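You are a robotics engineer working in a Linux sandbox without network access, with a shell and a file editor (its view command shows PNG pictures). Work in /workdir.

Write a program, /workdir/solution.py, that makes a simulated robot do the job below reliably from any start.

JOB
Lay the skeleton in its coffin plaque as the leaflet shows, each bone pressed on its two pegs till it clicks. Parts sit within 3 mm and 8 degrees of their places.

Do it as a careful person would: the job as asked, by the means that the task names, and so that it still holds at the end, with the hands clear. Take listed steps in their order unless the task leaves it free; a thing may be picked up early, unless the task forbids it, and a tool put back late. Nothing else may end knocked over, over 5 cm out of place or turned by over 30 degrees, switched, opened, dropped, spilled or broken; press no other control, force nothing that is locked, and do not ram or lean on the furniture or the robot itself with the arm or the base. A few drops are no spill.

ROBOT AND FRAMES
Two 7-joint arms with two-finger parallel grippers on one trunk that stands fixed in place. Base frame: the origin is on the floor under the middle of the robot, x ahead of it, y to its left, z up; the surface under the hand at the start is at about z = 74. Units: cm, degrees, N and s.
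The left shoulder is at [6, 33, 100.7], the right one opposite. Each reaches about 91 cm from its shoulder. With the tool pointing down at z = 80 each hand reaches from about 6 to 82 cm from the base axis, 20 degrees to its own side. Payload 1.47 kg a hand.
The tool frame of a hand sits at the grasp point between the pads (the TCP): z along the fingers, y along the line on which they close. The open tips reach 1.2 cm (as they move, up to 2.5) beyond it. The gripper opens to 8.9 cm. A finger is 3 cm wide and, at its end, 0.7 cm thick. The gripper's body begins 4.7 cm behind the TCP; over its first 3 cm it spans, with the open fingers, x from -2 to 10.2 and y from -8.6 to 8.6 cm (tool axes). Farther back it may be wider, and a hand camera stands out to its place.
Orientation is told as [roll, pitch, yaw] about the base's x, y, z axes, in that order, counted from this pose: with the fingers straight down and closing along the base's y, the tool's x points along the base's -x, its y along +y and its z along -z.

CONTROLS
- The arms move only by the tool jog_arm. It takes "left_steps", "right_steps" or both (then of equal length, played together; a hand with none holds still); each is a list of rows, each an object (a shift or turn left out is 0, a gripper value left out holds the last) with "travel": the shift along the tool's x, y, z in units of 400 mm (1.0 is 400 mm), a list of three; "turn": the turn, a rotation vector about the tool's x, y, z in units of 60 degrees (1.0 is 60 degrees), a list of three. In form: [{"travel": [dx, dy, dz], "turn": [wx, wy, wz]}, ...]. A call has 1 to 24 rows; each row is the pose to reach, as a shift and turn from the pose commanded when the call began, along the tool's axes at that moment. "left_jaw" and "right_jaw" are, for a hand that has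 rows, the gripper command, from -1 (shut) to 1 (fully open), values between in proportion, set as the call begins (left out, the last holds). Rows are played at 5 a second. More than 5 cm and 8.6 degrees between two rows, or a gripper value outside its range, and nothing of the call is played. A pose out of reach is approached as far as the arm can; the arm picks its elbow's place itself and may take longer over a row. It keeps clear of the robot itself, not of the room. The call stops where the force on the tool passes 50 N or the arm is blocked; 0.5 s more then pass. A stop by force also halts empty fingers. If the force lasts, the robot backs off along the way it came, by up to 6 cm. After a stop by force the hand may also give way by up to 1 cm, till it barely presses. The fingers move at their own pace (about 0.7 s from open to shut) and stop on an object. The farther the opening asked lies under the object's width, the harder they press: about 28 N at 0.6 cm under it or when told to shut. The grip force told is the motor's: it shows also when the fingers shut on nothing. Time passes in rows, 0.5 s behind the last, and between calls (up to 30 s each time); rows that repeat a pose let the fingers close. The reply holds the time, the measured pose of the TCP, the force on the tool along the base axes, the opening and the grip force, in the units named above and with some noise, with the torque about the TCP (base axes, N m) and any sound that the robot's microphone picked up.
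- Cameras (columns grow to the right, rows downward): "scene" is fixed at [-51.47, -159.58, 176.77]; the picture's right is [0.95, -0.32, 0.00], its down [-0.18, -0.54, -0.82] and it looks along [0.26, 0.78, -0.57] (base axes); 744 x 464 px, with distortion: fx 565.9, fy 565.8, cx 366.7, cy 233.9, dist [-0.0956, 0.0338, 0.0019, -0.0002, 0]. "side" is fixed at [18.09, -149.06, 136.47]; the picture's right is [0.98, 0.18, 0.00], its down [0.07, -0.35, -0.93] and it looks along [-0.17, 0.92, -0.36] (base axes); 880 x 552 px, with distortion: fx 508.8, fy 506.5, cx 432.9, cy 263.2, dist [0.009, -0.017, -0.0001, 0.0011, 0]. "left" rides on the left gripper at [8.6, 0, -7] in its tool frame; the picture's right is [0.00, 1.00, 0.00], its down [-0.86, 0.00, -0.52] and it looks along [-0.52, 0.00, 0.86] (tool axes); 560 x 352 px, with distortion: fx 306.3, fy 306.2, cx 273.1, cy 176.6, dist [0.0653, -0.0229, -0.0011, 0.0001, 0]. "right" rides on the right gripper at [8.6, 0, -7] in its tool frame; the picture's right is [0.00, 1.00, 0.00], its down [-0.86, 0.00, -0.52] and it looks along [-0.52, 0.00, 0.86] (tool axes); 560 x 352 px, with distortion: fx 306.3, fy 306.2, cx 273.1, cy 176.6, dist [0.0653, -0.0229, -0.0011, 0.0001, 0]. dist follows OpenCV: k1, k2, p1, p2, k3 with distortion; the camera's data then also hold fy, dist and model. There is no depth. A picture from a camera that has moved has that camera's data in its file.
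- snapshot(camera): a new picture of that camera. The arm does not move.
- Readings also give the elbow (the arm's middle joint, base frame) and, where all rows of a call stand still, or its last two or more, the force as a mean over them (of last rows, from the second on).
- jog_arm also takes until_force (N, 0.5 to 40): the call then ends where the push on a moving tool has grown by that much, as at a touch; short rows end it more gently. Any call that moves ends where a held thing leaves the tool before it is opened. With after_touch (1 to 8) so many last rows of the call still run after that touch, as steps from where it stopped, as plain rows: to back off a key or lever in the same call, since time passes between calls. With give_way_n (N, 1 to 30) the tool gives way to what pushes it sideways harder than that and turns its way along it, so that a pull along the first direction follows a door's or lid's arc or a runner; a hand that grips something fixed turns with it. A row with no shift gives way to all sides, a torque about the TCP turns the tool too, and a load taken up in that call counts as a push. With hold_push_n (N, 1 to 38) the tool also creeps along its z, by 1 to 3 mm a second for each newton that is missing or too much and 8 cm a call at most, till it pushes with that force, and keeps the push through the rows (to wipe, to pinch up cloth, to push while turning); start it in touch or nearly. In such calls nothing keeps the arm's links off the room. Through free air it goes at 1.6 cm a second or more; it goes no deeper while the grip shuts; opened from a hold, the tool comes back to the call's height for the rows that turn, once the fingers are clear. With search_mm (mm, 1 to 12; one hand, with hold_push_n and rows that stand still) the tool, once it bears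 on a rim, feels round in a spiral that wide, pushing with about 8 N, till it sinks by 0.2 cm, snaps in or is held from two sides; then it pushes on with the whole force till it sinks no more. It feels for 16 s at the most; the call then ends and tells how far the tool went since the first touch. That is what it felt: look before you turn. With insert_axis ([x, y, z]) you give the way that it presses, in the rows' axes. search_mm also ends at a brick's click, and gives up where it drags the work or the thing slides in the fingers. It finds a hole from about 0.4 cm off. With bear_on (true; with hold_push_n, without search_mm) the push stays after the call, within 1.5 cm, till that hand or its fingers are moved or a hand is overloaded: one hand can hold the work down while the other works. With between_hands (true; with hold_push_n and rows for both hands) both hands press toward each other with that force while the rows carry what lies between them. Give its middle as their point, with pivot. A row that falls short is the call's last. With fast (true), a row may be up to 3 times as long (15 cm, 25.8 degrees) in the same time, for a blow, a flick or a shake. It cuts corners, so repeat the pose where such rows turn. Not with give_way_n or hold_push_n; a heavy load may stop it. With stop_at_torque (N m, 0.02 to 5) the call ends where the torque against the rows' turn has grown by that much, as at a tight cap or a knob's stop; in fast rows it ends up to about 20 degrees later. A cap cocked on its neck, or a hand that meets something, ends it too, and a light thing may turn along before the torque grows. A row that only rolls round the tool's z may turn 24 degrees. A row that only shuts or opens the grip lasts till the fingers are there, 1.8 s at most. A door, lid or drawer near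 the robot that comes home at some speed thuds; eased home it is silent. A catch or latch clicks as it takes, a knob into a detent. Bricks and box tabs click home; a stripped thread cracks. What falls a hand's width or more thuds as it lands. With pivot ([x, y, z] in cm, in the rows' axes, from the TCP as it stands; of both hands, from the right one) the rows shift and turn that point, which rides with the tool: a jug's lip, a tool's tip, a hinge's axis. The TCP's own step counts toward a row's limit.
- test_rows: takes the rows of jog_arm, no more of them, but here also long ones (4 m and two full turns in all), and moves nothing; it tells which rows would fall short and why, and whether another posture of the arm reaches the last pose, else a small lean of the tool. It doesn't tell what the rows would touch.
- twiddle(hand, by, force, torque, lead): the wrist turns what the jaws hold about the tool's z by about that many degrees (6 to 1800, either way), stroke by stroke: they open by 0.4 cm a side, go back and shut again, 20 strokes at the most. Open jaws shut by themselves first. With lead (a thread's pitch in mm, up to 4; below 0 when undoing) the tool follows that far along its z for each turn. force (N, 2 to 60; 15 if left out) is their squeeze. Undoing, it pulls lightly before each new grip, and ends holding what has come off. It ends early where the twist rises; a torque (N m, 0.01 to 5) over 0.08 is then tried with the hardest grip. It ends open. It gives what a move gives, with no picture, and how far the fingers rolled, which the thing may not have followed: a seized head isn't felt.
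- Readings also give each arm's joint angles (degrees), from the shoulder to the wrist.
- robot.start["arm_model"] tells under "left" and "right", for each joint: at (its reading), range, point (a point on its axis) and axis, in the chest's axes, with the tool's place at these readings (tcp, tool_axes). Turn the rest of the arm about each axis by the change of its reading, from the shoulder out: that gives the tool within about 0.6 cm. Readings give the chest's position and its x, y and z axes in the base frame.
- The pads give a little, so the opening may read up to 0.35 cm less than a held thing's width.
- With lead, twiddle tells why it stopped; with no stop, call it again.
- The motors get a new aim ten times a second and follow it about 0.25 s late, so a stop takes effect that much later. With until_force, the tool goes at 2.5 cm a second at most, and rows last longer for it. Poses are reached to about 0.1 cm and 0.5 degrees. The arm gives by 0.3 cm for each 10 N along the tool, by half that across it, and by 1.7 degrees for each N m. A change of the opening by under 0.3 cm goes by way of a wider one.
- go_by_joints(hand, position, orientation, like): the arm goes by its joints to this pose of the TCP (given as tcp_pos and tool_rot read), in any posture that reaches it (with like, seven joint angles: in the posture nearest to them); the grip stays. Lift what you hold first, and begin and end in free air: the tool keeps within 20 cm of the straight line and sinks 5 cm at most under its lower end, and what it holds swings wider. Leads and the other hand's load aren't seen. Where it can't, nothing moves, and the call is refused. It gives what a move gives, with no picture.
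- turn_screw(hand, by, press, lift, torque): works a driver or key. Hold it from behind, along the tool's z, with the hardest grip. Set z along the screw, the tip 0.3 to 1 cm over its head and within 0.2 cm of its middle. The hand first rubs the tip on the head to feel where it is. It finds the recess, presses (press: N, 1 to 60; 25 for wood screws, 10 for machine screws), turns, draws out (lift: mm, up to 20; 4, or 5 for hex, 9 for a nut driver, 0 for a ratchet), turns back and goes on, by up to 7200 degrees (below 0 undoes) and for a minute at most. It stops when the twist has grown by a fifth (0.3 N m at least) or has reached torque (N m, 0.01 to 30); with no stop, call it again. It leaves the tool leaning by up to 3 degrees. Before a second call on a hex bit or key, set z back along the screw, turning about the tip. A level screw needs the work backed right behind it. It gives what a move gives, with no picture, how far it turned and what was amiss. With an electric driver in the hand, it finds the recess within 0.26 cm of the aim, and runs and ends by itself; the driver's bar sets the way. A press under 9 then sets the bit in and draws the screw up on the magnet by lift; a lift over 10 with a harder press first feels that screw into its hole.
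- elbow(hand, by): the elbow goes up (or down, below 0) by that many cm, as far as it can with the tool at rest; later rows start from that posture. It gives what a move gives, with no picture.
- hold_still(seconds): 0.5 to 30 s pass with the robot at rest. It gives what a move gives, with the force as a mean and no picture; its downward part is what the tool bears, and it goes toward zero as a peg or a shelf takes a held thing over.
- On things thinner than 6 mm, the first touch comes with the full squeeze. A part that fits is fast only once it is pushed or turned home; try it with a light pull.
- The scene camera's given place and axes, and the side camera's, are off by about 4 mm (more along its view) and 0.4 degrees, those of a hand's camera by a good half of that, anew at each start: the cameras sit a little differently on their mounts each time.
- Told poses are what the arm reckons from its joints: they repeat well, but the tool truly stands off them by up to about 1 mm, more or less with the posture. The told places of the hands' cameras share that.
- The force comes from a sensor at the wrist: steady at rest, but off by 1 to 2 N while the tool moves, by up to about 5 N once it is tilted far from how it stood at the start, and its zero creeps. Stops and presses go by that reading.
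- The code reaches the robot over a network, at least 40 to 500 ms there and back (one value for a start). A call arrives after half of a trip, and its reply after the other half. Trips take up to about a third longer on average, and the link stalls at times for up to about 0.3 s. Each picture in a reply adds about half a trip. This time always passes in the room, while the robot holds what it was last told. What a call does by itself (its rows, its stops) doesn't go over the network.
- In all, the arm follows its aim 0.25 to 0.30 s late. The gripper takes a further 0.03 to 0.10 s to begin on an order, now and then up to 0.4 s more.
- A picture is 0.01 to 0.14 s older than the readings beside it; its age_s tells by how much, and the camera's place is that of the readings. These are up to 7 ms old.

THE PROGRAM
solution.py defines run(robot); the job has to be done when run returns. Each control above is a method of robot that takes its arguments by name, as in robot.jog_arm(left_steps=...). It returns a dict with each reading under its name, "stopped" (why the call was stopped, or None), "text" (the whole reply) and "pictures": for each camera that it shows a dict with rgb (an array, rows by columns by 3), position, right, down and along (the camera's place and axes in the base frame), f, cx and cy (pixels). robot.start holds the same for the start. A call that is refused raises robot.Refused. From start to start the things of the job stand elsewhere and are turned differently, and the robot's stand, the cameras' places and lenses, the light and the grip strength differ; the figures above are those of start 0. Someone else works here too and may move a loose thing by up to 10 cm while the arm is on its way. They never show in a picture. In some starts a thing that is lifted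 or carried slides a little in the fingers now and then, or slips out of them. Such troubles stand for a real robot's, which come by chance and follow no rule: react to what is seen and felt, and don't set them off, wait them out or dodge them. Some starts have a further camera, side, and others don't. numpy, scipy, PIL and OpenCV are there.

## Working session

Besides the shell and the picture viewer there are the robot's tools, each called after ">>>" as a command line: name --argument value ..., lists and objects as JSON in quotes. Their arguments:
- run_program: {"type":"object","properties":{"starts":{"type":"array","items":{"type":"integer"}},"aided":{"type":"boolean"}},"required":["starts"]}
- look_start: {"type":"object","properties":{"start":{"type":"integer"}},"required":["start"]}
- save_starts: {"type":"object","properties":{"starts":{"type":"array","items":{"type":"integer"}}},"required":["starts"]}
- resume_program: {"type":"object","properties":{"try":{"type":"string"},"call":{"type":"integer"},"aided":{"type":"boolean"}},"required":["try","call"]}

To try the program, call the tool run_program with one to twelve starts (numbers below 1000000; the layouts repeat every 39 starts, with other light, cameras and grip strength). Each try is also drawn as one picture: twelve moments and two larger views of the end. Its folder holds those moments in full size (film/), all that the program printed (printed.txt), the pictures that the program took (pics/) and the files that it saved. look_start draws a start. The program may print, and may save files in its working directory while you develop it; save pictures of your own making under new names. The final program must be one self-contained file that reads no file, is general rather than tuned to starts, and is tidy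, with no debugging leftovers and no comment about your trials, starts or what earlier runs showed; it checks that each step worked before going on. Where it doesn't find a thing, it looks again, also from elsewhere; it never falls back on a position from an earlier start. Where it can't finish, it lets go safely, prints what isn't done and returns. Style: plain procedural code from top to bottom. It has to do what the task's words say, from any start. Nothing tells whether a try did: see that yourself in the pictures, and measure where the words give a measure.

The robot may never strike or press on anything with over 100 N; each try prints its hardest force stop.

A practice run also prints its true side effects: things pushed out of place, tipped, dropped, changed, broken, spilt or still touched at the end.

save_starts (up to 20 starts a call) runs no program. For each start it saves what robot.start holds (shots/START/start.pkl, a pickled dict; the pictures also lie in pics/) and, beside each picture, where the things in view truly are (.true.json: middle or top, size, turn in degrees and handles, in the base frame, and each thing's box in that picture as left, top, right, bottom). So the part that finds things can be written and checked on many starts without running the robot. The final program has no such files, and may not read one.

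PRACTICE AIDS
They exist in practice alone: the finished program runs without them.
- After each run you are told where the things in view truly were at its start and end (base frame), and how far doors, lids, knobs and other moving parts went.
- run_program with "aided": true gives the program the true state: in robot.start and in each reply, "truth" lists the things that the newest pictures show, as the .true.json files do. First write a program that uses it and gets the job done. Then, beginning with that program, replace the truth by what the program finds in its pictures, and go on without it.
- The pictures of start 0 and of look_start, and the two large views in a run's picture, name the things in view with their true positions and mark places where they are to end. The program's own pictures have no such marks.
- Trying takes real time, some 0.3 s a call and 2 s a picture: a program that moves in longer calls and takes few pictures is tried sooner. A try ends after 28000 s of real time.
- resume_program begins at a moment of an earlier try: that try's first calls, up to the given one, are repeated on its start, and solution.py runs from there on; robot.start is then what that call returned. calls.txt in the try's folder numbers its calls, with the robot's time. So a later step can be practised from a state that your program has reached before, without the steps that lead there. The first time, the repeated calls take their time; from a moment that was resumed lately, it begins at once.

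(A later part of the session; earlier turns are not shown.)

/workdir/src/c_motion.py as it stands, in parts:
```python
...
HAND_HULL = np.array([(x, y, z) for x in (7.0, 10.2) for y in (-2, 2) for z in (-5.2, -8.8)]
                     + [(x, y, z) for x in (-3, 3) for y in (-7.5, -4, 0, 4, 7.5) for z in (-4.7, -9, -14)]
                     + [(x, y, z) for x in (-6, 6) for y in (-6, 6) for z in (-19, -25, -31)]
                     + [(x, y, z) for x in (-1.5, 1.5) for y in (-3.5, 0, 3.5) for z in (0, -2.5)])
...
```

```bash
cd /workdir; cat src/d_task.py; cat src/z_dev.py; cat build.py
```

```text
# ------------------------------------------------------------------- getting to know the table

ALL_PEGS = np.vstack([pegs_of(slot) for slot in SLOTS])


def plaque_for(job, hand):
    """The plaque's frame at the table's height as this arm reckons it."""
    return flat_frame(*job["plaque"][:2, 3], job["table"][hand], yaw_of(job["plaque"]))


def top_of_loose(job, hand):
    return job["table"][hand] + BONE_THICKNESS


def sweep(job, hand, middle, shift=0.0):
    """Pictures of the near, middle and far part of the table on the hand's side."""
    views = []
    for x, aside, lean in ((46, 15, 12), (53, 22, 27), (60, 14, 36), (66, 21, 53)):
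        camera = [x + shift / 2, middle + SIDE[hand] * (aside + shift), job["table"][hand] + 30]
        pose = pose_with(hand, CAMERA_IN_TOOL[:3, 3], camera, 3 * shift * SIDE[hand], lean)
        if travel(job, hand, pose, opening=0):
            views.append(take_picture(job, hand))
    return views


def touch_plaque(job, hand):
    """Feel how high the plaque's face lies, between the rows of pegs for the legs, and so the table."""
    plaque = plaque_for(job, hand)
    spot = place(plaque, [0, -6.0, PLAQUE_THICKNESS])
    for lean in (10, 20, 30, 40):
        for turn in (90, 270):
            pose = pose_with(hand, finger_corner(0), spot, yaw_of(plaque) + turn, lean)
            if can_stand(job, hand, raised(pose, 3)) and travel(job, hand, raised(pose, 3), opening=0):
                glide(job, hand, [raised(pose, 1.3)])
                touched = feel_down(job, hand, raised(pose, -1.2), 3)
                height = place(measured_frame(job, hand), finger_corner(0))[2]
                glide(job, hand, [raised(pose, 4)])
                return height - PLAQUE_THICKNESS if touched else None
    return None


def calibrate(job, hand, views):
    """Find the error of the camera's mount, and the table's height, from the pegs and from one touch."""
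    centre = place(plaque_for(job, hand), [0, -1.5, PLAQUE_THICKNESS])
    views = views + [look_at(job, hand, centre, 20, turn, leans)
                     for turn, leans in ((-55, (12, 25, 35, 45)), (55, (12, 25, 35, 45)), (0, (35, 45, 55)))]
    sightings = []
    for view in filter(None, views):
        plaque = plaque_for(job, hand)
        numbers, seen = find_pegs(view, plaque, ALL_PEGS, 1.2)
        if len(numbers) >= 8:
            job["plaque"], errors = fit_plaque(plaque, ALL_PEGS[numbers], seen, np.ones(len(numbers)))
            pixels = project(view, place(nudged(plaque, [0, 0, PEG_MIDDLE, 0, 0, 0]), seen))
            sightings.append((view, ALL_PEGS[numbers][errors < 0.3], pixels[errors < 0.3]))
    if len(sightings) < 3:
        return False
    felt = touch_plaque(job, hand)
    if felt is None:
        return False

    def misfit(unknown):
        mount, pegs = unknown[:6], flat_frame(unknown[6], unknown[7], unknown[8] + PEG_MIDDLE, unknown[9])
        errors = [(project(view, place(pegs, which), nudged(view["told"], mount)) - pixels).ravel()
                  for view, which, pixels in sightings]
        return np.concatenate(errors + [mount / [0.3, 0.3, 0.3, 0.3, 0.3, 0.3], [(unknown[8] - felt) / 0.03]])

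    fit = least_squares(misfit, [*np.zeros(6), *job["plaque"][:2, 3], felt, yaw_of(job["plaque"])], loss="soft_l1")
    log("calibrate", hand, [len(s[1]) for s in sightings], fit.x, "felt", felt, "res", np.median(np.abs(fit.fun)), np.percentile(np.abs(fit.fun), 90))  # dev
    if np.percentile(np.abs(fit.fun), 90) > 2.0 or np.abs(fit.x[:6]).max() > 1.5:
        return False
    job["mount"][hand], job["table"][hand] = fit.x[:6], fit.x[8]
    job["plaque"] = flat_frame(*fit.x[6:])
    for view, _, _ in sightings:
        view["frame"] = nudged(view["told"], job["mount"][hand])
    return True


def locate_plaque(job, hand):
    """Find the plaque anew from above."""
    for distance, turn in ((34, 0), (42, 25), (42, -25)):
        view = look_at(job, hand, job["plaque"][:3, 3], distance, turn)
        plaque = find_plaque([view], job["table"][hand]) if view else None
        if plaque is not None:
            job["plaque"] = plaque
            return True
    return False


def note_bones(job, hand, view, centre=None, radius=None):
    """Bring the list of loose bones up to date with a picture, or with its part round the centre."""
    low, high = (MAP_LOW, MAP_HIGH) if centre is None else (centre[:2] - radius, centre[:2] + radius)
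    found = []
    for bone in find_bones(view, low, high, top_of_loose(job, hand)):
        middle = bone["frame"][:3, 3]
        bone["pixel"] = pixel_size(view, middle)
        if obstacle_height(job, middle) <= 4 and outside_plaque(place(np.linalg.inv(job["plaque"]), middle)) > 0.5:
            found.append(bone)
    for bone in found:
        same = [old for old in job["bones"] if covers(old, bone["frame"][:3, 3], 0.5)]
        if all(old["likeness"] < bone["likeness"] or old["kind"] == bone["kind"] and centre is not None for old in same):
            job["bones"] = [old for old in job["bones"] if not any(old is one for one in same)] + [bone]
    return found


def forget(job, bone):
    job["bones"] = [other for other in job["bones"] if other is not bone]


def survey(job):
    """Ready both arms and their cameras, and find the plaque, the leaflets and the bones."""
    start = [prepare(job["now"]["pictures"][hand], job["mount"][hand]) for hand in SIDE]
    for hand in SIDE:
        here = measured_pose(job, hand)
        glide(job, hand, [np.array([*rest_pose(hand)[:3], *here[3:]])])
        if not take_posture(job, hand, rest_pose(hand)):
            return False
    table = job["table"]["left"]
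    job["plaque"] = find_plaque(start, table)
    middle = 0.0 if job["plaque"] is None else np.clip(job["plaque"][1, 3], -10, 15)
    views = {hand: sweep(job, hand, middle) for hand in SIDE}
    job["plaque"] = find_plaque(views["left"] + views["right"], table)
    if job["plaque"] is None:
        views = {hand: sweep(job, hand, middle, -4) for hand in SIDE}
        job["plaque"] = find_plaque(views["left"] + views["right"], table)
    if job["plaque"] is None:
        return False
    job["obstacles"] = map_obstacles(start + views["left"] + views["right"], table, job["plaque"])
    dev_survey(job, job["obstacles"], start + views["left"] + views["right"])  # dev
    for hand in ("right", "left"):
        if not (calibrate(job, hand, views[hand])
                or any(locate_plaque(job, hand) and calibrate(job, hand, []) for _ in range(3))):
            return False
        for view in views[hand]:
            view["frame"] = nudged(view["told"], job["mount"][hand])
            note_bones(job, hand, view)
    log("bones", [(b["kind"], round(b["likeness"], 2)) for b in job["bones"]])  # dev
    return True


def candidates(job, kind):
    """The loose bones of a kind, no more than are still to be laid."""
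    wanted = sum(slot[0] == kind for slot in SLOTS) - sum(slot[0] == kind for slot in job["seated"])
    bones = sorted((bone for bone in job["bones"] if bone["kind"] == kind), key=lambda bone: -bone["likeness"])
    return [bone for bone in bones[:wanted] if bone["likeness"] > min(bones[0]["likeness"] - 0.1, 0.85)]


def search(job, kind, round_number):
    """Look over the whole table again, from other places each time, until a bone of the kind is seen."""
    shift = (7, -7, 0, 12)[round_number % 4]
    for hand in sorted(SIDE, key=lambda one: one != job["working"]):
        for view in sweep(job, hand, np.clip(job["plaque"][1, 3], -10, 15), shift):
            note_bones(job, hand, view)
        if candidates(job, kind):
            return


# ------------------------------------------------------------------------------ choosing a grip

TIP_CLEARANCE = 0.25
CARRY_HEIGHT = 4.8
LOOK_BACK = 4.5


def width_across(kind, turn):
    return BONES[kind]["size"][1 if 45 < turn % 180 < 135 else 0]


def grip_pose(job, hand, kind, frame, turn, lean):
    """The pose that grips the bone with this top face; at turn 0 the camera faces the bone's head end."""
    span = min(3.0, 0.85 / np.tan(np.radians(lean)))
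    if 45 < turn % 180 < 135:
        corner = -0.35 * span
    elif BONES[kind]["reversible"]:
        corner = BONES[kind]["waist"] - 0.2
    else:
        corner = BONES[kind]["waist"] * np.cos(np.radians(turn)) - 0.25 * span
    azimuth = yaw_of(frame) + 90 + turn
    point = frame[:3, 3] + corner * heading(azimuth) + [0, 0, TIP_CLEARANCE - BONE_THICKNESS]
    return pose_with(hand, finger_corner(width_across(kind, turn)), point, azimuth, lean)


def finger_room(job, bone, pose, opening):
    """How far the opened fingers stay from the plaque and from the other bones."""
    tip = finger_corner(opening)[2]
    outline = [(x, side * (opening / 2 + y), z) for side in (-1, 1) for y in (0, 0.45, 0.9)
               for x in np.linspace(-1.5, 1.5, 6) for z in (tip, tip - 1.0)]
    points = place(tool_frame(pose), outline)
    points = points[points[:, 2] < points[:, 2].min() + 1.4]
    near = [other for other in job["bones"] if other is not bone and other["likeness"] > 0.78
            and np.linalg.norm(other["frame"][:2, 3] - pose[:2]) < 10]
    return min([outside_plaque(place(np.linalg.inv(job["plaque"]), points)).min() - 0.45]
               + [distance_from(other, points).min() for other in near])


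def picking_cost(job, hand, bone, turn, lean):
    """How awkward it is to pick the bone up in that way, or None if it can't be done."""
    pose = grip_pose(job, hand, bone["kind"], bone["frame"], turn, lean)
    if not (can_stand(job, hand, pose) and can_stand(job, hand, raised(pose, CARRY_HEIGHT))):
        return None
    room = finger_room(job, bone, pose, width_across(bone["kind"], turn) + 0.8)
    if room < 0.1:
        return None
    return (abs(lean - 10) + 0.2 * max(abs(pose[3] - outward(hand, pose)) - 100, 0) + 3 * (hand != job["working"])
            + 20 * max(0.5 - room, 0) + 8 * job["setbacks"].count((bone["kind"], hand, turn)))


def slot_frame(job, hand, slot):
    """The top face of the bone when it sits in its slot."""
    return nudged(plaque_for(job, hand), [*slot[1], PLAQUE_THICKNESS + BONE_THICKNESS, 0, 0, 0])


def hover(pose):
    """Beside a pose on the plaque, from where the camera sees both the held bone and its pegs."""
    return raised(pose, CARRY_HEIGHT - PLAQUE_THICKNESS, LOOK_BACK)


def direct_plans(job, bone, slots):
    """All ways to take a bone straight to one of the slots."""
    kind = bone["kind"]
    plans = []
    for hand in SIDE:
        for turn in (0, 180):
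            for lean in (6, 10, 14, 18, 22, 26, 30):
                cost = picking_cost(job, hand, bone, turn, lean)
                for slot in slots if cost is not None else []:
                    for end in (0, 180) if BONES[kind]["reversible"] else (turn,):
                        pose = grip_pose(job, hand, kind, slot_frame(job, hand, slot), end, lean)
                        if all(can_stand(job, hand, one) for one in (pose, raised(pose, 2), hover(pose))):
                            awkward = 0.4 * max(abs(pose[3] - outward(hand, pose)) - 80, 0) \
                                + 0.1 * np.linalg.norm(pose[:2] - bone["frame"][:2, 3])
                            plans.append(dict(bone=bone, hand=hand, turn=turn, lean=lean, slot=slot,
                                              cost=cost + awkward + max(lean - 18, 0), flip=end - turn))
    return plans


def free_spots(job, bone):
    """Bare places among the kit's parts, the roomiest and best reached by both arms first."""
    others = [other for other in job["bones"] if other is not bone]
    spots = place(flat_frame(0, 0, 0, 0), grid((34, -30), (66, 40), 2.0).reshape(-1, 2))
    room = np.min([outside_plaque(place(np.linalg.inv(job["plaque"]), spots)) - 0.5]
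                  + [distance_from(other, spots) for other in others], axis=0)
    inside = np.array([cv2.pointPolygonTest(job["work area"], tuple(spot[:2]), True) for spot in spots])
    cost = 6 * np.maximum(6.5 - room, 0) + 0.25 * np.linalg.norm(spots[:, :2] - [46, 0], axis=1) + 3 * np.maximum(2 - inside, 0)
    return [spots[index] for index in np.argsort(cost) if room[index] > 3.8 and inside[index] > -3]


def staging_plans(job, bone, slots):
    """Ways to move a bone to a spot, and turn it there, from which it can go straight to a slot."""
    picks = [(picking_cost(job, hand, bone, turn + skew, lean), hand, turn, skew, lean) for hand in SIDE
             for turn in (0, 90, 180, 270) for skew in (0, -20, 20) for lean in (6, 10, 16, 22, 28, 34, 40, 46, 52)]
    picks = sorted((cost + 6 * (turn % 180 > 0) + abs(skew), hand, turn + skew, lean)
                   for cost, hand, turn, skew, lean in picks if cost is not None)
    plans = []
    for spot in free_spots(job, bone)[:60:4] if picks else []:
        for swing in (0, -50, 50, -90, 90):
            staged = dict(bone, frame=flat_frame(*spot[:2], bone["frame"][2, 3], yaw_of(job["plaque"]) + swing))
            onward = direct_plans(dict(job, bones=[other for other in job["bones"] if other is not bone]), staged, slots)
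            for cost, hand, turn, lean in picks[:12] if onward else []:
                pose = grip_pose(job, hand, bone["kind"], staged["frame"], turn, lean)
                if can_stand(job, hand, pose) and can_stand(job, hand, raised(pose, CARRY_HEIGHT)):
                    total = 12 + cost + min(plan["cost"] for plan in onward) + 0.3 * max(abs(pose[3] - outward(hand, pose)) - 80, 0)
                    plans.append(dict(bone=bone, hand=hand, turn=turn, lean=lean, slot=None, staged=staged["frame"], cost=total))
        if plans:
            break
    return plans


def choose_plan(job, bones, slots):
    plans = [plan for bone in bones for plan in direct_plans(job, bone, slots)]
    if not plans or min(plan["cost"] for plan in plans) > 30:
        plans += [plan for bone in bones for plan in staging_plans(job, bone, slots)]
    return min(plans, key=lambda plan: plan["cost"], default=None)


# ---------------------------------------------------------------------------- handling one bone

# Where to feel for the pegs, ahead and to the left of the aim, in the first and the second round.
PROBES = [[(0, 0), (-0.16, 0), (0.16, 0), (0, 0.16), (0, -0.16)],
          [(0, 0), (-0.3, 0), (0.3, 0), (-0.17, 0.17), (-0.17, -0.17), (0.17, 0.17), (0.17, -0.17)]]


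def look_closely(job, plan):
    """Check from just above that the bone is still there. Gives the bone as now seen, or None."""
    hand, bone = plan["hand"], plan["bone"]
    pose = grip_pose(job, hand, bone["kind"], bone["frame"], plan["turn"], plan["lean"])
    options = [raised(pose, height, back) for height, back in ((5, 4), (5, 2), (CARRY_HEIGHT, 0))]
    above = next(option for option in options if option is options[-1] or can_stand(job, hand, option))
    if not travel(job, hand, above, opening=width_across(bone["kind"], plan["turn"]) + 1.2):
        return None
    forget(job, bone)
    middle = bone["frame"][:3, 3]
    view = take_picture(job, hand)
    seen = note_bones(job, hand, view, middle, 8)
    if not any(covers(one, middle, 0.5) for one in seen):
        frame, likeness = fit_interior(view, bone["kind"], flat_frame(*middle[:2], top_of_loose(job, hand), yaw_of(bone["frame"])))
        log("interior only", likeness)  # dev
        if likeness > 0.75:
            seen.append(dict(kind=bone["kind"], frame=frame, likeness=likeness))
            job["bones"].append(seen[-1])
    for one in seen:
        turned = wrap(yaw_of(one["frame"]) - yaw_of(bone["frame"]))
        if BONES[one["kind"]]["reversible"] and abs(turned) > 90:
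            one["frame"], turned = nudged(one["frame"], [0, 0, 0, 0, 0, 180]), wrap(turned + 180)
        if one["kind"] == bone["kind"] and np.linalg.norm(one["frame"][:2, 3] - middle[:2]) < 1.5 and abs(turned) < 12:
            log("close look", one["kind"], one["likeness"], one["frame"][:2, 3], yaw_of(one["frame"]), "was", middle[:2], "print", print_seen(view, one["kind"], one["frame"]))  # dev
            return one
    log("close look: not there", bone["kind"], middle, [(b["kind"], b["likeness"]) for b in seen])  # dev
    if not any(one["kind"] == bone["kind"] for one in seen):
        look_around(job, hand, middle)
    return None


def look_around(job, hand, point):
    view = look_at(job, hand, np.array([*point[:2], job["table"][hand]]), 28)
    if view:
        note_bones(job, hand, view, point, 18)


def is_holding(job, hand):
    return opening_of(job, hand) > 0.7


def pick(job, plan, bone):
    """Grip the bone and lift it. Gives its top face in the tool's frame, or None."""
    hand, kind = plan["hand"], bone["kind"]
    width = width_across(kind, plan["turn"])
    pose = grip_pose(job, hand, kind, bone["frame"], plan["turn"], plan["lean"])
    opening = width + (1.2 if finger_room(job, bone, pose, width + 1.2) > 0.3 else 0.7)
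    glide(job, hand, [raised(pose, 2.0), raised(pose, 1.3)], opening=opening, pause=1)
    settle(job, hand, raised(pose, 1.3), 0.12)
    touched = feel_down(job, hand, raised(pose, -1.0), 3)
    table = place(measured_frame(job, hand), finger_corner(opening_of(job, hand)))[2]
    log("touch", touched, table)  # dev
    if not touched or abs(table - job["table"][hand]) > 0.35:
        glide(job, hand, [raised(pose, CARRY_HEIGHT)])
        return None
    pose[2] += table + BONE_THICKNESS - bone["frame"][2, 3]
    if not glide(job, hand, [pose]):
        glide(job, hand, [pose])
    job["heard"] = ""
    set_fingers(job, hand, 0)
    forget(job, bone)
    held = None
    if is_holding(job, hand):
        view = take_picture(job, hand)
        tool = view["tool"]
        middle = place(np.linalg.inv(tool), bone["frame"][:3, 3]) * [1, 0, 1]
        guess = flat_frame(*place(tool, middle), measured_pose(job, hand)[3] - 90 - 90 * round(plan["turn"] / 90))
        frame, likeness = fit_interior(view, kind, guess)
        dev_held("gripped", job, hand, view, kind, guess, frame, likeness)  # dev
        if likeness > 0.5 or plan["slot"] is None:
            held = np.linalg.inv(tool) @ (frame if likeness > 0.5 else guess)
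    if held is None:
        set_fingers(job, hand, opening)
    glide(job, hand, [raised(pose, CARRY_HEIGHT)])
    if held is None:
        look_around(job, hand, pose)
    return held


def pose_for(hand, held, frame):
    """The pose that brings the held bone's top face to the frame, as nearly as the hand can lean."""
    nearest = pose_of(hand, frame @ np.linalg.inv(held))
    return pose_with(hand, held[:3, 3], frame[:3, 3], *nearest[3:])


def set_down(job, hand, kind, held, frame):
    """Lay the held bone on the table with its top face at the frame."""
    pose = pose_for(hand, held, frame)
    if travel(job, hand, raised(pose, CARRY_HEIGHT)) and is_holding(job, hand):
        glide(job, hand, [raised(pose, 1.5)], step=0.4, until_force=4)
        feel_down(job, hand, raised(pose, -0.8), 3)
        set_fingers(job, hand, max(opening_of(job, hand), 1.9) + 1.0)
        glide(job, hand, [raised(pose, CARRY_HEIGHT)])
        job["bones"].append(dict(kind=kind, frame=frame, likeness=0.9))


def track_plaque(job, hand, view, slot):
    """Correct the plaque's place by the bare pegs, above all the slot's two. False if these aren't seen."""
    pegs = np.vstack([pegs_of(slot)] + [pegs_of(other) for other in SLOTS if other != slot and other not in job["seated"]])
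    plaque = plaque_for(job, hand)
    numbers, seen = find_pegs(view, plaque, pegs, 0.6)
    if not {0, 1} <= set(numbers):
        log("pegs not seen", numbers)  # dev
        return False
    weights = 1 / (1 + np.linalg.norm(pegs[numbers] - slot[1], axis=1) / 4)
    plaque, errors = fit_plaque(plaque, pegs[numbers], seen, weights)
    log("pegs", len(numbers), errors[:2], np.median(errors), plaque[:2, 3], yaw_of(plaque))  # dev
    if errors[:2].max() > 0.15 or np.median(errors * weights) > 0.1:
        return False
    job["plaque"] = plaque
    return True


def press_home(job, hand, pose, probes):
    """Feel for the pegs round the pose with light touches, and press where the bone sinks on them.

    True at the click. The place of the click corrects the hand's aim for the bones that follow."""
    axes = np.array([heading(pose[3]), heading(pose[3] + 90)])
    glide(job, hand, [raised(pose, 2.4)])
    for probe in probes:
        aim = pose + [*(job["aim"][hand] + probe) @ axes, 0, 0]
        glide(job, hand, [raised(aim, 1.25)], pause=2)
        settle(job, hand, raised(aim, 1.25), 0.06)
        if not is_holding(job, hand):
            return False
        glide(job, hand, [raised(aim, 0.3)], step=0.08, until_force=3)
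        here = measured_pose(job, hand)
        log("probe", probe, axes @ (here - pose)[:3], here[2] - pose[2], job["now"]["stopped"] is not None, job["heard"])  # dev
        sunk = here[2] < pose[2] + 0.5
        if sunk and "snap" not in job["heard"]:
            feel_down(job, hand, raised(here, -1.1), 8)
            log("pressed", measured_pose(job, hand) - pose, job["now"][hand + "_force"], job["heard"], opening_of(job, hand), "aim", job["aim"][hand])  # dev
        if "snap" in job["heard"]:
            job["aim"][hand] += 0.4 * (axes @ (measured_pose(job, hand) - pose)[:3] - job["aim"][hand])
            return True
        glide(job, hand, [raised(here, pose[2] + 1.3 - here[2])])
        if sunk:
            break
    return False


def seat(job, plan, held):
    """Press the held bone on its pegs and let go of it. True once it has clicked home."""
    hand, slot, kind = plan["hand"], plan["slot"], plan["bone"]["kind"]
    flip = [0, 0, 0, 0, 0, plan["flip"]]
    pressings = 0
    for _ in range(5):
        pose = pose_for(hand, held, nudged(slot_frame(job, hand, slot), flip))
        if not travel(job, hand, hover(pose)) or not is_holding(job, hand):
            log("LOST", job["now"]["stopped"])  # dev
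            return False
        view = take_picture(job, hand)
        expected = view["tool"] @ held
        frame, likeness = fit_interior(view, kind, expected)
        dev_held("hover", job, hand, view, kind, expected, frame, likeness)  # dev
        if likeness < 0.55 or np.linalg.norm((frame - expected)[:3, 3]) > 0.08:
            log("SLID")  # dev
            return False
        held = np.linalg.inv(view["tool"]) @ frame
        if not track_plaque(job, hand, view, slot):
            locate_plaque(job, hand)
            continue
        pose = pose_for(hand, held, nudged(slot_frame(job, hand, slot), flip))
        if press_home(job, hand, pose, PROBES[pressings]):
            set_fingers(job, hand, BONES[kind]["size"][0] + 0.8)
            glide(job, hand, [raised(measured_pose(job, hand), CARRY_HEIGHT - PLAQUE_THICKNESS)])
            return True
        glide(job, hand, [raised(pose, CARRY_HEIGHT - PLAQUE_THICKNESS)])
        pressings += 1
        if pressings == len(PROBES):
            break
    return False


def put_back(job, plan, held):
    """Lay a bone that could not be seated on a bare spot, to grip it anew."""
    hand, kind = plan["hand"], plan["bone"]["kind"]
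    here = measured_pose(job, hand)
    glide(job, hand, [raised(here, 1.0)])
    for spot in free_spots(job, None):
        frame = flat_frame(*spot[:2], top_of_loose(job, hand), yaw_of(tool_frame(here) @ held))
        if all(can_stand(job, hand, raised(pose_for(hand, held, frame), height)) for height in (0, CARRY_HEIGHT)):
            set_down(job, hand, kind, held, frame)
            return


def lay_bone(job, kind, slots):
    """Lay one bone of the kind in one of the slots. True if it sits there."""
    searches = 0
    for _ in range(12):
        plan = choose_plan(job, candidates(job, kind), slots)
        if plan is None:
            if searches == 4:
                return False
            search(job, kind, searches)
            searches += 1
            continue
        log("PLAN", kind, {k: v for k, v in plan.items() if k not in ("bone", "staged")}, plan["bone"]["frame"][:2, 3], "t", job["now"]["time"])  # dev
        bone = look_closely(job, plan)
        held = pick(job, plan, bone) if bone else None
        if held is None:
            continue
        if plan["slot"] is None:
            set_down(job, plan["hand"], kind, held, plan["staged"])
        elif seat(job, plan, held):
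            job["seated"].append(plan["slot"])
            return True
        elif is_holding(job, plan["hand"]):
            put_back(job, plan, held)
        if not is_holding(job, plan["hand"]):
            look_around(job, plan["hand"], measured_pose(job, plan["hand"]))
    return False


def run(robot):
    job = {"robot": robot, "now": robot.start, "heard": "", "working": None,
           "mount": {hand: np.zeros(6) for hand in SIDE}, "table": {hand: 74.0 for hand in SIDE},
           "obstacles": np.zeros(grid(MAP_LOW, MAP_HIGH, MAP_STEP).shape[:2]),
           "aim": {hand: np.array([-0.04, 0.0]) for hand in SIDE}, "plaque": None, "bones": [], "seated": [], "setbacks": []}
    job["robot"] = dev_wrap(robot, job)  # dev
    if survey(job):
        parts = [bone["frame"][:2, 3] for bone in job["bones"] if bone["likeness"] > 0.85]
        job["work area"] = cv2.convexHull(np.vstack(parts + [place(job["plaque"], PURPLE_FACE)[:, :2]]).astype(np.float32))
        for kind, places in STEPS:
            for _ in places:
                lay_bone(job, kind, [slot for slot in SLOTS if slot[0] == kind and slot not in job["seated"]])
    if job["working"]:
        park(job, job["working"])
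    missing = [slot[0] for slot in SLOTS if slot not in job["seated"]]
    print("Not laid: " + ", ".join(missing) if missing else "All fifteen bones have clicked on their pegs.")


# ---- dev only
import pickle as _pk, time as _tm
_DEV = {"n": 0, "truth": None, "lines": []}
_NM={'flat skeleton ribcage':'ribcage','flat skeleton skull':'skull','flat skeleton pelvis':'pelvis','thigh bone':'thigh','shin bone':'shin','flat skeleton foot':'foot','upper arm bone':'upper arm','forearm bone':'forearm','flat skeleton hand':'hand'}
def _f(a):
    if isinstance(a,(np.ndarray,)): return str(np.round(a.astype(float),2).tolist())
    if isinstance(a,(float,np.floating)): return "%.2f"%a
    if isinstance(a,dict): return " ".join("%s=%s"%(k,_f(v)) for k,v in a.items())
    if isinstance(a,(list,tuple)): return "["+",".join(_f(v) for v in a)+"]"
    return str(a)
def log(*a):
    with open("log.txt","a") as f: f.write("#%d "%_DEV["n"]+" ".join(_f(x) for x in a)+"\n")
class _Wrap:
    def __init__(s,r,job): s.r=r; s.start=r.start; s.Refused=r.Refused; s.job=job
    def __getattr__(s,name):
        def call(**kw):
            try: out=getattr(s.r,name)(**kw)
            except s.r.Refused as e: log("REFUSED",name,str(e)); raise
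            _DEV["n"]+=1
            if name=="snapshot":
                _DEV["truth"]=out.get("truth")
                j=s.job
                _pk.dump(dict(picture=out["pictures"][kw["camera"]],hand=kw["camera"],truth=out.get("truth"),now={k:v for k,v in j["now"].items() if k not in("pictures","truth")},mount=j["mount"][kw["camera"]],table=dict(j["table"]),plaque=j["plaque"],seated=list(j["seated"])),open("v%04d.pkl"%_DEV["n"],"wb"))
            else:
                extra=[l for l in out["text"].split("\n") if not l.startswith(("left","right","chest","time")) and "as much as was asked" not in l and l!="heard: snap"]
                if extra: log("NOTE",name,extra)
                with open("trace.txt","a") as f: f.write("%d %s t=%s %s"%(_DEV["n"],name,out["time"]," | ".join("%s %s %s w=%s F=%s q=%s"%(h[0],out[h+"_tcp_pos"],out[h+"_tool_rot"],out[h+"_gripper_width"],out[h+"_force"],np.round(out[h+"_joint angles"]).astype(int).tolist()) for h in SIDE if h+"_steps" in kw or kw.get("hand")==h))+" "+str(out["stopped"] or "")+" "+str(out.get("heard") or "")+"\n")
            return out
        return call
def dev_wrap(robot,job): return _Wrap(robot,job)
def dev_survey(job,paper,views):
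    pts=place(flat_frame(0,0,74,0),grid(MAP_LOW,MAP_HIGH,MAP_STEP))
    st=np.array([np.where(in_picture(v,pts)[...,None],sample(v,v["rgb"],pts),0) for v in views]).max(0)
    st[...,0]=np.where(paper>0,255,st[...,0]); st[...,1]=np.where(paper>0,st[...,1]*0.6,st[...,1])
    log("edge",find_edge(views,74,job["plaque"])); cv2.imwrite("leaflets.png",st.transpose(1,0,2)[::-1,::-1,::-1].astype(np.uint8))
def dev_held(tag,job,hand,view,kind,guess,frame,likeness):
    d=np.linalg.inv(guess)@frame
    t=[x for x in _DEV["truth"] or [] if _NM.get(x["name"])==kind and np.linalg.norm(x["centre"][:2]-frame[:2,3])<3]
    tr=[(np.array(x["centre"])+[0,0,0.55]-frame[:3,3]).round(2).tolist()+[round(wrap(2*(x["yaw"]-yaw_of(frame)))/2),x["tilt"]] for x in t]
    log(tag,kind,"like",likeness,"moved",d[:2,3],yaw_of(d),"w",opening_of(job,hand),"true",tr)
    _pk.dump(dict(tag=tag,kind=kind,guess=guess,frame=frame),open("h%04d.pkl"%_DEV["n"],"wb"))
import sys,glob
dev=len(sys.argv)<2 or sys.argv[1]!='final'
s=''.join(open(f).read() for f in sorted(glob.glob('src/[a-y]_*.py')))
if dev: s+=open('src/z_dev.py').read()
else: s=''.join(l for l in s.splitlines(True) if not l.rstrip().endswith('# dev'))
open('solution.py','w').write(s); compile(s,'solution.py','exec'); print(len(s.splitlines()),'lines')
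```

```bash
cd /workdir; cat evalplan.py; nproc; free -g; ls runs | tail -30; cat dsheet.py; cat drop_test.py
```

```text
import sys,time
exec(open('solution.py').read())
from reach import things
for s in range(39):
    T=things(s); pl=[t for t in T if 'plaque' in t['name']][0]
    job={"working":None,"table":{"left":74.,"right":74.},"leaflets":np.zeros(grid(MAP_LOW,MAP_HIGH,MAP_STEP).shape[:2]),"seated":[],"setbacks":[],
      "plaque":flat_frame(*pl['centre'][:2],74,pl['yaw']),"bones":[dict(kind=_NM[t['name']],frame=flat_frame(*t['centre'][:2],75.1,t['yaw']),likeness=.9) for t in T if t is not pl]}
    g=grid(MAP_LOW,MAP_HIGH,MAP_STEP)
    if abs(pl['yaw']+90)<20:
        x0=pl['centre'][0]+16.2 if s!=23 else 78; y0=pl['centre'][1]
        job["leaflets"]=ndimage.maximum_filter(np.clip((g[...,0]-x0)*1.8,0,30)*(np.abs(g[...,1]-y0+1)<20),5)
    parts=[b["frame"][:2,3] for b in job["bones"]]
    job["work area"]=cv2.convexHull(np.vstack(parts+[place(job["plaque"],PURPLE_FACE)[:,:2]]).astype(np.float32))
    out=[];t0=time.time()
    for kind,places in STEPS:
        for _ in places:
            for k in range(3):
                p=choose_plan(job,candidates(job,kind),[sl for sl in SLOTS if sl[0]==kind and sl not in job["seated"]])
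                if p is None: out.append('FAIL '+kind+str([b['frame'][:2,3].tolist() for b in candidates(job,kind)])); break
                job["working"]=p["hand"]; forget(job,p["bone"])
                if p["slot"] is None: job["bones"].append(dict(p["bone"],frame=p["staged"])); out.append('(%s%d/%d)'%(p['hand'][0],p['lean'],p['turn']))
                else: job["seated"].append(p["slot"]); out.append('%s%d%s'%(p['hand'][0],p['lean'],'r' if (p['turn']+p['flip'])%360 else '')); break
    print(s,' '.join(out),round(time.time()-t0))
2
               total        used        free      shared  buff/cache   available
Mem:               3           0           3           0           0           3
Swap:              0           0           0
002_start1
004_start0
005_start3
006_start3
007_start3
008_start0
009_start1
009_start2
009_start5
010_start16
010_start18
010_start2
010_start6
010_start7
010_start9
011_start10
011_start11
011_start12
011_start13
011_start14
011_start15
011_start17
011_start19
011_start28
011_start33
011_start4
011_start8
012_start8
import pickle,glob,sys
from sol_lib import *
NM={'flat skeleton ribcage':'ribcage','flat skeleton skull':'skull','flat skeleton pelvis':'pelvis','thigh bone':'thigh','shin bone':'shin','flat skeleton foot':'foot','upper arm bone':'upper arm','forearm bone':'forearm','flat skeleton hand':'hand'}
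def drops():
    out=[]
    for f in sorted(glob.glob('runs/010_*/d*.pkl')):
        d=pickle.load(open(f,'rb')); vs=[]; truth=[]
        for n in d['views']:
            if n is None: vs.append(None); continue
            v=pickle.load(open(f[:-9]+'v%04d.pkl'%n,'rb')); w=prepare(v['picture'],v['mount']); w['hand']=v['hand']; w['table']=v['table'][v['hand']]; vs.append(w)
            truth+=[t for t in v['truth'] if NM.get(t['name'])==d['kind'] and np.linalg.norm(t['centre'][:2]-d['point'][:2])<7 and not (t['tilt']<2 and any(b['kind']==d['kind'] and np.linalg.norm(b['frame'][:2,3]-t['centre'][:2])<0.5 for b in d['bones']))]
        d['v']=vs; d['truth']=min(truth,key=lambda t:np.linalg.norm(t['centre'][:2]-d['point'][:2])) if truth else None; d['f']=f[9:]
        out.append(d)
    return out
if __name__=='__main__':
    D=[d for d in drops() if d['truth'] and (d['truth']['tilt']>5 or d['truth']['centre'][2]>74.7)]
    print(len(D)); rows=[]
    for d in D:
        row=[]
        for v in [d['v'][i] for i in (0,1,3,4,5)]:
            im=np.zeros((170,170,3),np.uint8)
            if v: 
                c=project(v,np.array(d['truth']['centre'])); im=cv2.resize(cv2.getRectSubPix(v['rgb'].astype(np.uint8),(130,130),tuple(map(float,c))),(170,170))[::-1,::-1].copy()
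            row.append(im)
        cv2.putText(row[0],'%s %d'%(d['kind'],d['truth']['tilt']),(2,12),0,0.45,(0,255,0),1); rows.append(np.hstack(row))
    if len(rows)%2: rows.append(rows[0]*0)
    h=len(rows)//2
    cv2.imwrite('v/a.png',np.hstack([np.vstack(rows[:h]),np.vstack(rows[h:])])[:,:,::-1])

def run(robot):
    job = {"robot": robot, "now": robot.start, "heard": "", "working": None,
           "mount": {hand: np.zeros(6) for hand in SIDE}, "table": {hand: 74.0 for hand in SIDE},
           "obstacles": np.zeros(grid(MAP_LOW, MAP_HIGH, MAP_STEP).shape[:2]),
           "plaque": None, "bones": [], "seated": [], "setbacks": []}
    job["robot"] = dev_wrap(robot, job)
    rng=np.random.default_rng(int(abs(robot.start["left_tcp_pos"][0]*100)))
    survey(job)
    parts = [bone["frame"][:2, 3] for bone in job["bones"] if bone["likeness"] > 0.85]
    job["work area"] = cv2.convexHull(np.vstack(parts + [place(job["plaque"], PURPLE_FACE)[:, :2]]).astype(np.float32))
    k=int(rng.choice([0,2,3,5,7]))
    for slot in SLOTS[:k]:
        lay_bone(job, slot[0], [s for s in SLOTS if s[0] == slot[0] and s not in job["seated"]])
    done=0; used=[]
    order=[s[0] for s in SLOTS[k:]]; order=order[:2]+list(rng.permutation(order[2:]))
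    for kind in order:
        if done>=6: break
        bs=[b for b in job["bones"] if b["kind"]==kind and b["likeness"]>0.85 and not b.get("dropped")]
        if not bs: continue
        bone=bs[0]
        lean0=rng.choice([10,10,40]); 
        opts=[(picking_cost(job,h,bone,t,lean0),h,t) for h in SIDE for t in ((0,180) if rng.random()<0.6 else (90,270))]
        opts=sorted(o for o in opts if o[0] is not None)
        if not opts: continue
        plan=dict(bone=bone,hand=opts[0][1],turn=opts[0][2],lean=lean0,slot=None); hand=plan["hand"]
        b=look_closely(job,plan); held=pick(job,plan,b) if b else None
        if held is None: continue
        for _ in range(200):
            if done<4:
                p=place(job["plaque"],[rng.uniform(-7,7),rng.uniform(-14,6)])
                if outside_plaque(place(np.linalg.inv(job["plaque"]),p))>1: continue
            else: p=free_spots(job,None)[int(rng.integers(30))]
            lean=rng.choice([10,-25,55,70]) if lean0==10 else rng.choice([-30,-40])
            pose=np.array([p[0],p[1],74+(6.2 if lean==10 else 7.2),outward(hand,p)+rng.uniform(-80,80),lean])
            if can_stand(job,hand,pose) and all(np.linalg.norm(p[:2]-u)>7.5 for u in used): break
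        travel(job,hand,raised(pose,2)); glide(job,hand,[pose]); used.append(p[:2])
        set_fingers(job,hand,opening_of(job,hand)+2.5); glide(job,hand,[raised(pose,5)])
        job["bones"].append(dict(kind=kind,frame=flat_frame(p[0],p[1],75.1,0),likeness=0.9,dropped=True))
        c=np.array([p[0],p[1],75.5]); ns=[]
        glide(job,hand,[raised(pose,5)],opening=0)
        for turn,leans in ((0,(25,35,45)),(0,(60,)),(-70,(55,45)),(-85,(-5,5,15)),(0,(-5,5,15)),(85,(-5,5,15)),(70,(55,45))):
            v=look_at(job,hand,c,20,turn,leans); ns.append(_DEV["n"] if v else None)
        _pk.dump(dict(kind=kind,point=c,views=ns,bones=[dict(b) for b in job["bones"][:-1]],seated=list(job["seated"]),plaque=job["plaque"]),open("d%04d.pkl"%_DEV["n"],"wb"))
        log("DROP",kind,c,plan["turn"],lean0,lean,ns,[(t["centre"],t["yaw"],t["tilt"]) for t in _DEV["truth"] or [] if _NM.get(t["name"])==kind and np.linalg.norm(t["centre"][:2]-c[:2])<7])
        done+=1
    park(job,job["working"])
```

```bash
cd /workdir; sed -i 's/"leaflets"/"obstacles"/g' evalplan.py; python3 build.py; time python3 evalplan.py 2>&1 | cut -c1-170; ls runs/012_start8 | head -5; tail -3 runs/012_start8/log.txt
```

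```text
1251 lines
0 l10 l18 (r16/180) l10 l10 r10 r10 r10 l10 l10 l10 l10 l10 r10 l10 r10 1
1 l14 l14 r22 r10 r10 r10 r10 l10 (r10/180) l10 l10 l10 l10 l10 l10 (l10/180) l10 1
2 r10 r10 r10 r10 r10 r10 r10 r10 l10 l10 r22 r10 l10 l10 (r28/180) l10 1
3 (r10/180) r10 r10 (r10/180) r10 r10 l10 l10 l10 l10 r10 r10 r10 r10 r10 r10 (l34/180) r10 1
4 l10 l10 r10 r10 r10 r10 l10 r10 (l10/180) r10 r10 r10 l10 (r22/90) r10 r10 l10 1
5 l14 r14 r10 r10 l10 l10 r10 r10 r10 r10 r10 r10 r10 r10 (r22/180) r10 1
6 l10 r10 r10 r10 r10 r10 r10 l10 (r10/270) r10 r10 l10 l10 r10 l10 (r10/180) l10 1
7 l10 (l10/180) l18 (r10/180) r10 r10 r26 r10 l10 l10 l10 l10 r10 r10 r10 r10 r14 1
8 (r10/180) l10 (r10/0) l14 r10 r10 r10 r10 r10 r10 l10 l10 l10 l10 l10 l10 r10 1
9 r10 r10 (r10/180) l10 l10 r10 r10 r10 r10 l10 l10 l10 l10 r10 l10 l10 1
10 (r10/0) l14 l26 (r10/180) l10 l10 r10 r10 l10 l10 (l10/180) r10 l10 l18 l10 (r40/90) r10 r10 l10 1
11 l10 (r10/180) l22 r22 r10 (r34/0) l10 l10 r10 r10 l10 l10 l10 l10 r10 r10 l10 1
12 r10 l10 (l10/180) l10 l10 l10 l10 r10 l10 r10r r10 r10 r10 r10 l10 r10 1
13 l18 (l10/180) l10 (r10/180) l10 l10 l10 l10 l26 (r16/90) r10 (l28/180) r10 r10 l10 l10 r10 r10 l10 1
14 l10 (r10/0) l10 r10 r10 l10 l10 l10 r10 (l10/180) r10 r10 l10 l10 r10 r10 l6 1
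15 (l34/0) l10 (r10/0) l22 l10 l10 (r34/90) l10 l10 l10 l10 (l10/180) l10 l10 (l16/270) l10 l10 l10 l10 (l10/180) l10 2
16 l10 (r10/180) l18 r10 r10 l10 l10 r14 r10 (r10/180) r10 r10 l10 l10 r10 r10 r10 1
17 l10 (l10/180) l18 (r10/180) l10 l10 r14 l10 l10 l10 (l10/180) l10 l10 (l40/110) l10 l10 r18 l10 (l16/180) l10 1
18 r10 l26 r10 r10 r10 r10 (l28/270) l10 r10 r10 r10 l14 l10 r10 l10 (r10/180) l10 1
19 l10 (l10/180) l10 r10 r10 r10 r10 l10 l10 r10 r10 l10 l10 FAIL forearm[[85.5, 25.0]] (l10/180) l10 (r10/180) l10 1
20 l10 l10 (r10/270) r10 r10 l10 l10 l10 l10 l10 l10 l10 l10 l10 l10 l10 1
21 l10 l10 r10 r10 r10 r10 l10 r10 (l10/180) r10 l10 (l34/270) l10 l10 l10 l10 l10 1
22 (r10/270) l10 l10 r18 r10 l10 l10 l10 l10 r10 l10 l10 l10 l10 l10 l10 0
23 r10 r22 r10 r10 l10 l10 r10 r10 r10 l10 (r40/160) r10 r10 r10 r10 r10 1
24 (r10/180) l10 (r10/180) l10 l22 l10 r22 r10 l10 l10 l10 l10 l18 l10 r18 l10 (r40/0) r10 1
25 r26 (r10/180) l30 (r16/270) l10 l10 r10 l10 r22 r10 l10 l10 r18 r10 l10 l10 r10 1
26 l10 (r40/90) l10 l10 l10 l10 l10 l10 l10 l10 l10 r10 r10 l10 l10 r10 1
27 (r10/180) l10 l10 (r40/270) r10 r10 l14 l10 l10 l10 r10 r10 r22 r10 l10 r10 (l46/90) l10 1
28 (r10/180) l10 r18 r14 r10 l10 l10 l10 l10 l10 l10 FAIL upper arm[[84.7, 20.6]] l10 l10 r10 (l22/90) l10 1
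29 r10 l10 r10 r10 l10 l10 l10 l10 l10 l10 l10 l10 l10 l10 r10 1
30 r18 l30 l10 l10 r18 r10 r14 r10 r10 r10 l10 r10 l14 r10 l10 1
31 r14 (r22/270) r26 r10 r10 r10 r10 r10 r10 l14 l10 r18 r10 l10 r10 r10 0
32 l10 r10 r10 r10 r10 r10 (l52/90) l10 r10 r10 r10 r10 r10 l10 r10 (l46/180) r10 1
33 l10 r10r r10r l10 (r10/270) r10r r10r l10 l10r r22r r10r r10r r10r r10r l10 l10 1
34 l10 l10 l10 l10 r10 l10 l10 l10 l10 l10 l10 l10 l10 l10 r10 0
35 l10 r14 (r10/180) r10 l10 (r34/0) r10 r10 (l28/90) l10 l10 l6 l10 r10 r10 r10 l10 (r10/180) r10 1
36 l10 l18 (r10/180) l10 l10 r18 r10 r10 l10 l10 l10 l10 l22 (r34/0) l10 l10 l10 1
37 r14 (r10/180) r30 l10 l10 r10 r10 l10 r10 (r10/180) l10 l10 r10 (l10/90) l10 (r46/0) r10 r10 (r10/180) l10 2
38 r14 l10 r10 r10 r10 r10 l10 r10 (l52/90) l10 l10 l10 l10 l10 l10 r10 1
calls.txt
film
film.png
log.txt
pics
#69 pegs 12 [0.02, 0.03] 0.05 [65.65, 5.65] -89.14
#80 pegs 11 [0.03, 0.03] 0.05 [65.7, 5.64] -89.15
#86 pegs 12 [0.02, 0.04] 0.04 [65.69, 5.56] -88.93
real	0m31.335s
user	0m31.166s
sys	0m0.174s
```

```bash
cd /workdir; cat > /tmp/ev2.py <<'E'
import sys
src=open('/workdir/evalplan.py').read().replace("for s in range(39):","for s in (19,28):")
for name,pre in (("old carry","CARRY_HEIGHT=3.6"),("old hull","HAND_HULL=HAND_HULL[HAND_HULL[:,2]>-15]"),("both","CARRY_HEIGHT=3.6;HAND_HULL=HAND_HULL[HAND_HULL[:,2]>-15]")):
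    print(name); exec(src.replace("from reach import things",pre+"\nfrom reach import things"),{})
E
python3 /tmp/ev2.py 2>&1 | cut -c1-170; grep -n CARRY_HEIGHT src_v2/d_task.py | head -3; grep PLAN runs/011_start19/log.txt | cut -c1-150 | tail -8;  grep PLAN runs/011_start28/log.txt | cut -c1-150 | tail -8
```

```text
old carry
19 l10 (l10/180) l10 r10 r10 r10 r10 l10 l10 r10 r10 l10 l10 FAIL forearm[[85.5, 25.0]] (l10/180) l10 (r10/180) l10 1
28 (r10/180) l10 r18 r14 r10 l10 l10 l10 l10 l10 l10 FAIL upper arm[[84.7, 20.6]] l10 l10 r10 (l22/90) l10 1
old hull
19 l10 (l10/180) l10 r10 r10 r10 r10 l10 l10 r10 r10 l10 l10 FAIL forearm[[85.5, 25.0]] (l10/180) l10 (r10/180) l10 1
28 (r10/180) l10 r18 r14 r10 l10 l10 l10 l10 l10 l10 FAIL upper arm[[84.7, 20.6]] l10 l10 r10 (l22/90) l10 1
both
19 l10 (l10/180) l10 r10 r10 r10 r10 l10 l10 r10 r10 l10 l10 FAIL forearm[[85.5, 25.0]] (l10/180) l10 (r10/180) l10 1
28 (r10/180) l10 r18 r14 r10 l10 l10 l10 l10 l10 l10 FAIL upper arm[[84.7, 20.6]] l10 l10 r10 (l22/90) l10 1
156:CARRY_HEIGHT = 3.2
194:    if not (can_stand(job, hand, pose) and can_stand(job, hand, raised(pose, CARRY_HEIGHT))):
210:    return raised(pose, CARRY_HEIGHT - PLAQUE_THICKNESS, LOOK_BACK)
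#216 PLAN upper arm hand=left turn=180 lean=10 slot=[upper arm,[-5.30,5.70]] cost=5.41 flip=-180 [63.49, 37.05] t 413.60
#232 PLAN forearm hand=left turn=180 lean=10 slot=[forearm,[-5.30,2.00]] cost=2.39 flip=-180 [47.35, 28.67] t 441.60
#247 PLAN forearm hand=left turn=90 lean=28 slot=None cost=38.12 [85.4, 24.95] t 465.20
#260 PLAN forearm hand=left turn=0 lean=10 slot=[forearm,[5.30,2.00]] cost=2.12 flip=0 [46.0, -4.0] t 488.90
#274 PLAN hand hand=left turn=180 lean=10 slot=None cost=14.98 [53.9, 31.73] t 514.20
#287 PLAN hand hand=left turn=0 lean=10 slot=[hand,[5.30,-1.35]] cost=1.80 flip=0 [46.0, -4.0] t 539.30
#304 PLAN hand hand=right turn=180 lean=10 slot=None cost=17.37 [73.59, -6.87] t 567.80
#319 PLAN hand hand=left turn=0 lean=10 slot=[hand,[-5.30,-1.35]] cost=5.37 flip=0 [46.0, -4.0] t 600.50
#216 PLAN upper arm hand=left turn=180 lean=10 slot=[upper arm,[-5.30,5.70]] cost=2.79 flip=-180 [42.94, -4.0] t 434.70
#232 PLAN upper arm hand=left turn=90 lean=22 slot=None cost=35.23 [84.8, 20.84] t 459.00
#245 PLAN upper arm hand=right turn=180 lean=10 slot=[upper arm,[5.30,5.70]] cost=5.23 flip=-180 [48.0, -12.0] t 482.60
#261 PLAN forearm hand=right turn=180 lean=10 slot=[forearm,[-5.30,2.00]] cost=2.37 flip=-180 [42.27, 3.21] t 513.30
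#276 PLAN forearm hand=left turn=180 lean=10 slot=[forearm,[5.30,2.00]] cost=5.44 flip=-180 [65.19, 18.27] t 537.60
#292 PLAN hand hand=left turn=0 lean=18 slot=[hand,[-5.30,-1.35]] cost=9.68 flip=0 [77.62, 11.55] t 568.80
#310 PLAN hand hand=right turn=0 lean=10 slot=[hand,[5.30,-1.35]] cost=10.66 flip=0 [40.4, -16.91] t 599.80
#323 PLAN hand hand=right turn=0 lean=10 slot=[hand,[5.30,-1.35]] cost=4.95 flip=0 [42.31, -10.39] t 627.90
```

```bash
cd /workdir; ls shots/19 shots/19/pics; python3 - <<'E'
import cv2,numpy as np,glob
ims=[]
for s in (19,28):
    a=cv2.imread(f'runs/011_start{s}/leaflets.png'); ims.append(cv2.resize(a,None,fx=2.5,fy=2.5))
cv2.imwrite('v/a.png',np.hstack(ims))
E
```

```text
shots/19:
pics
start.pkl

shots/19/pics:
000_left.json
000_left.png
000_left.true.json
000_right.json
000_right.png
000_right.true.json
000_scene.json
000_scene.png
000_scene.true.json
000_side.json
000_side.png
000_side.true.json
```

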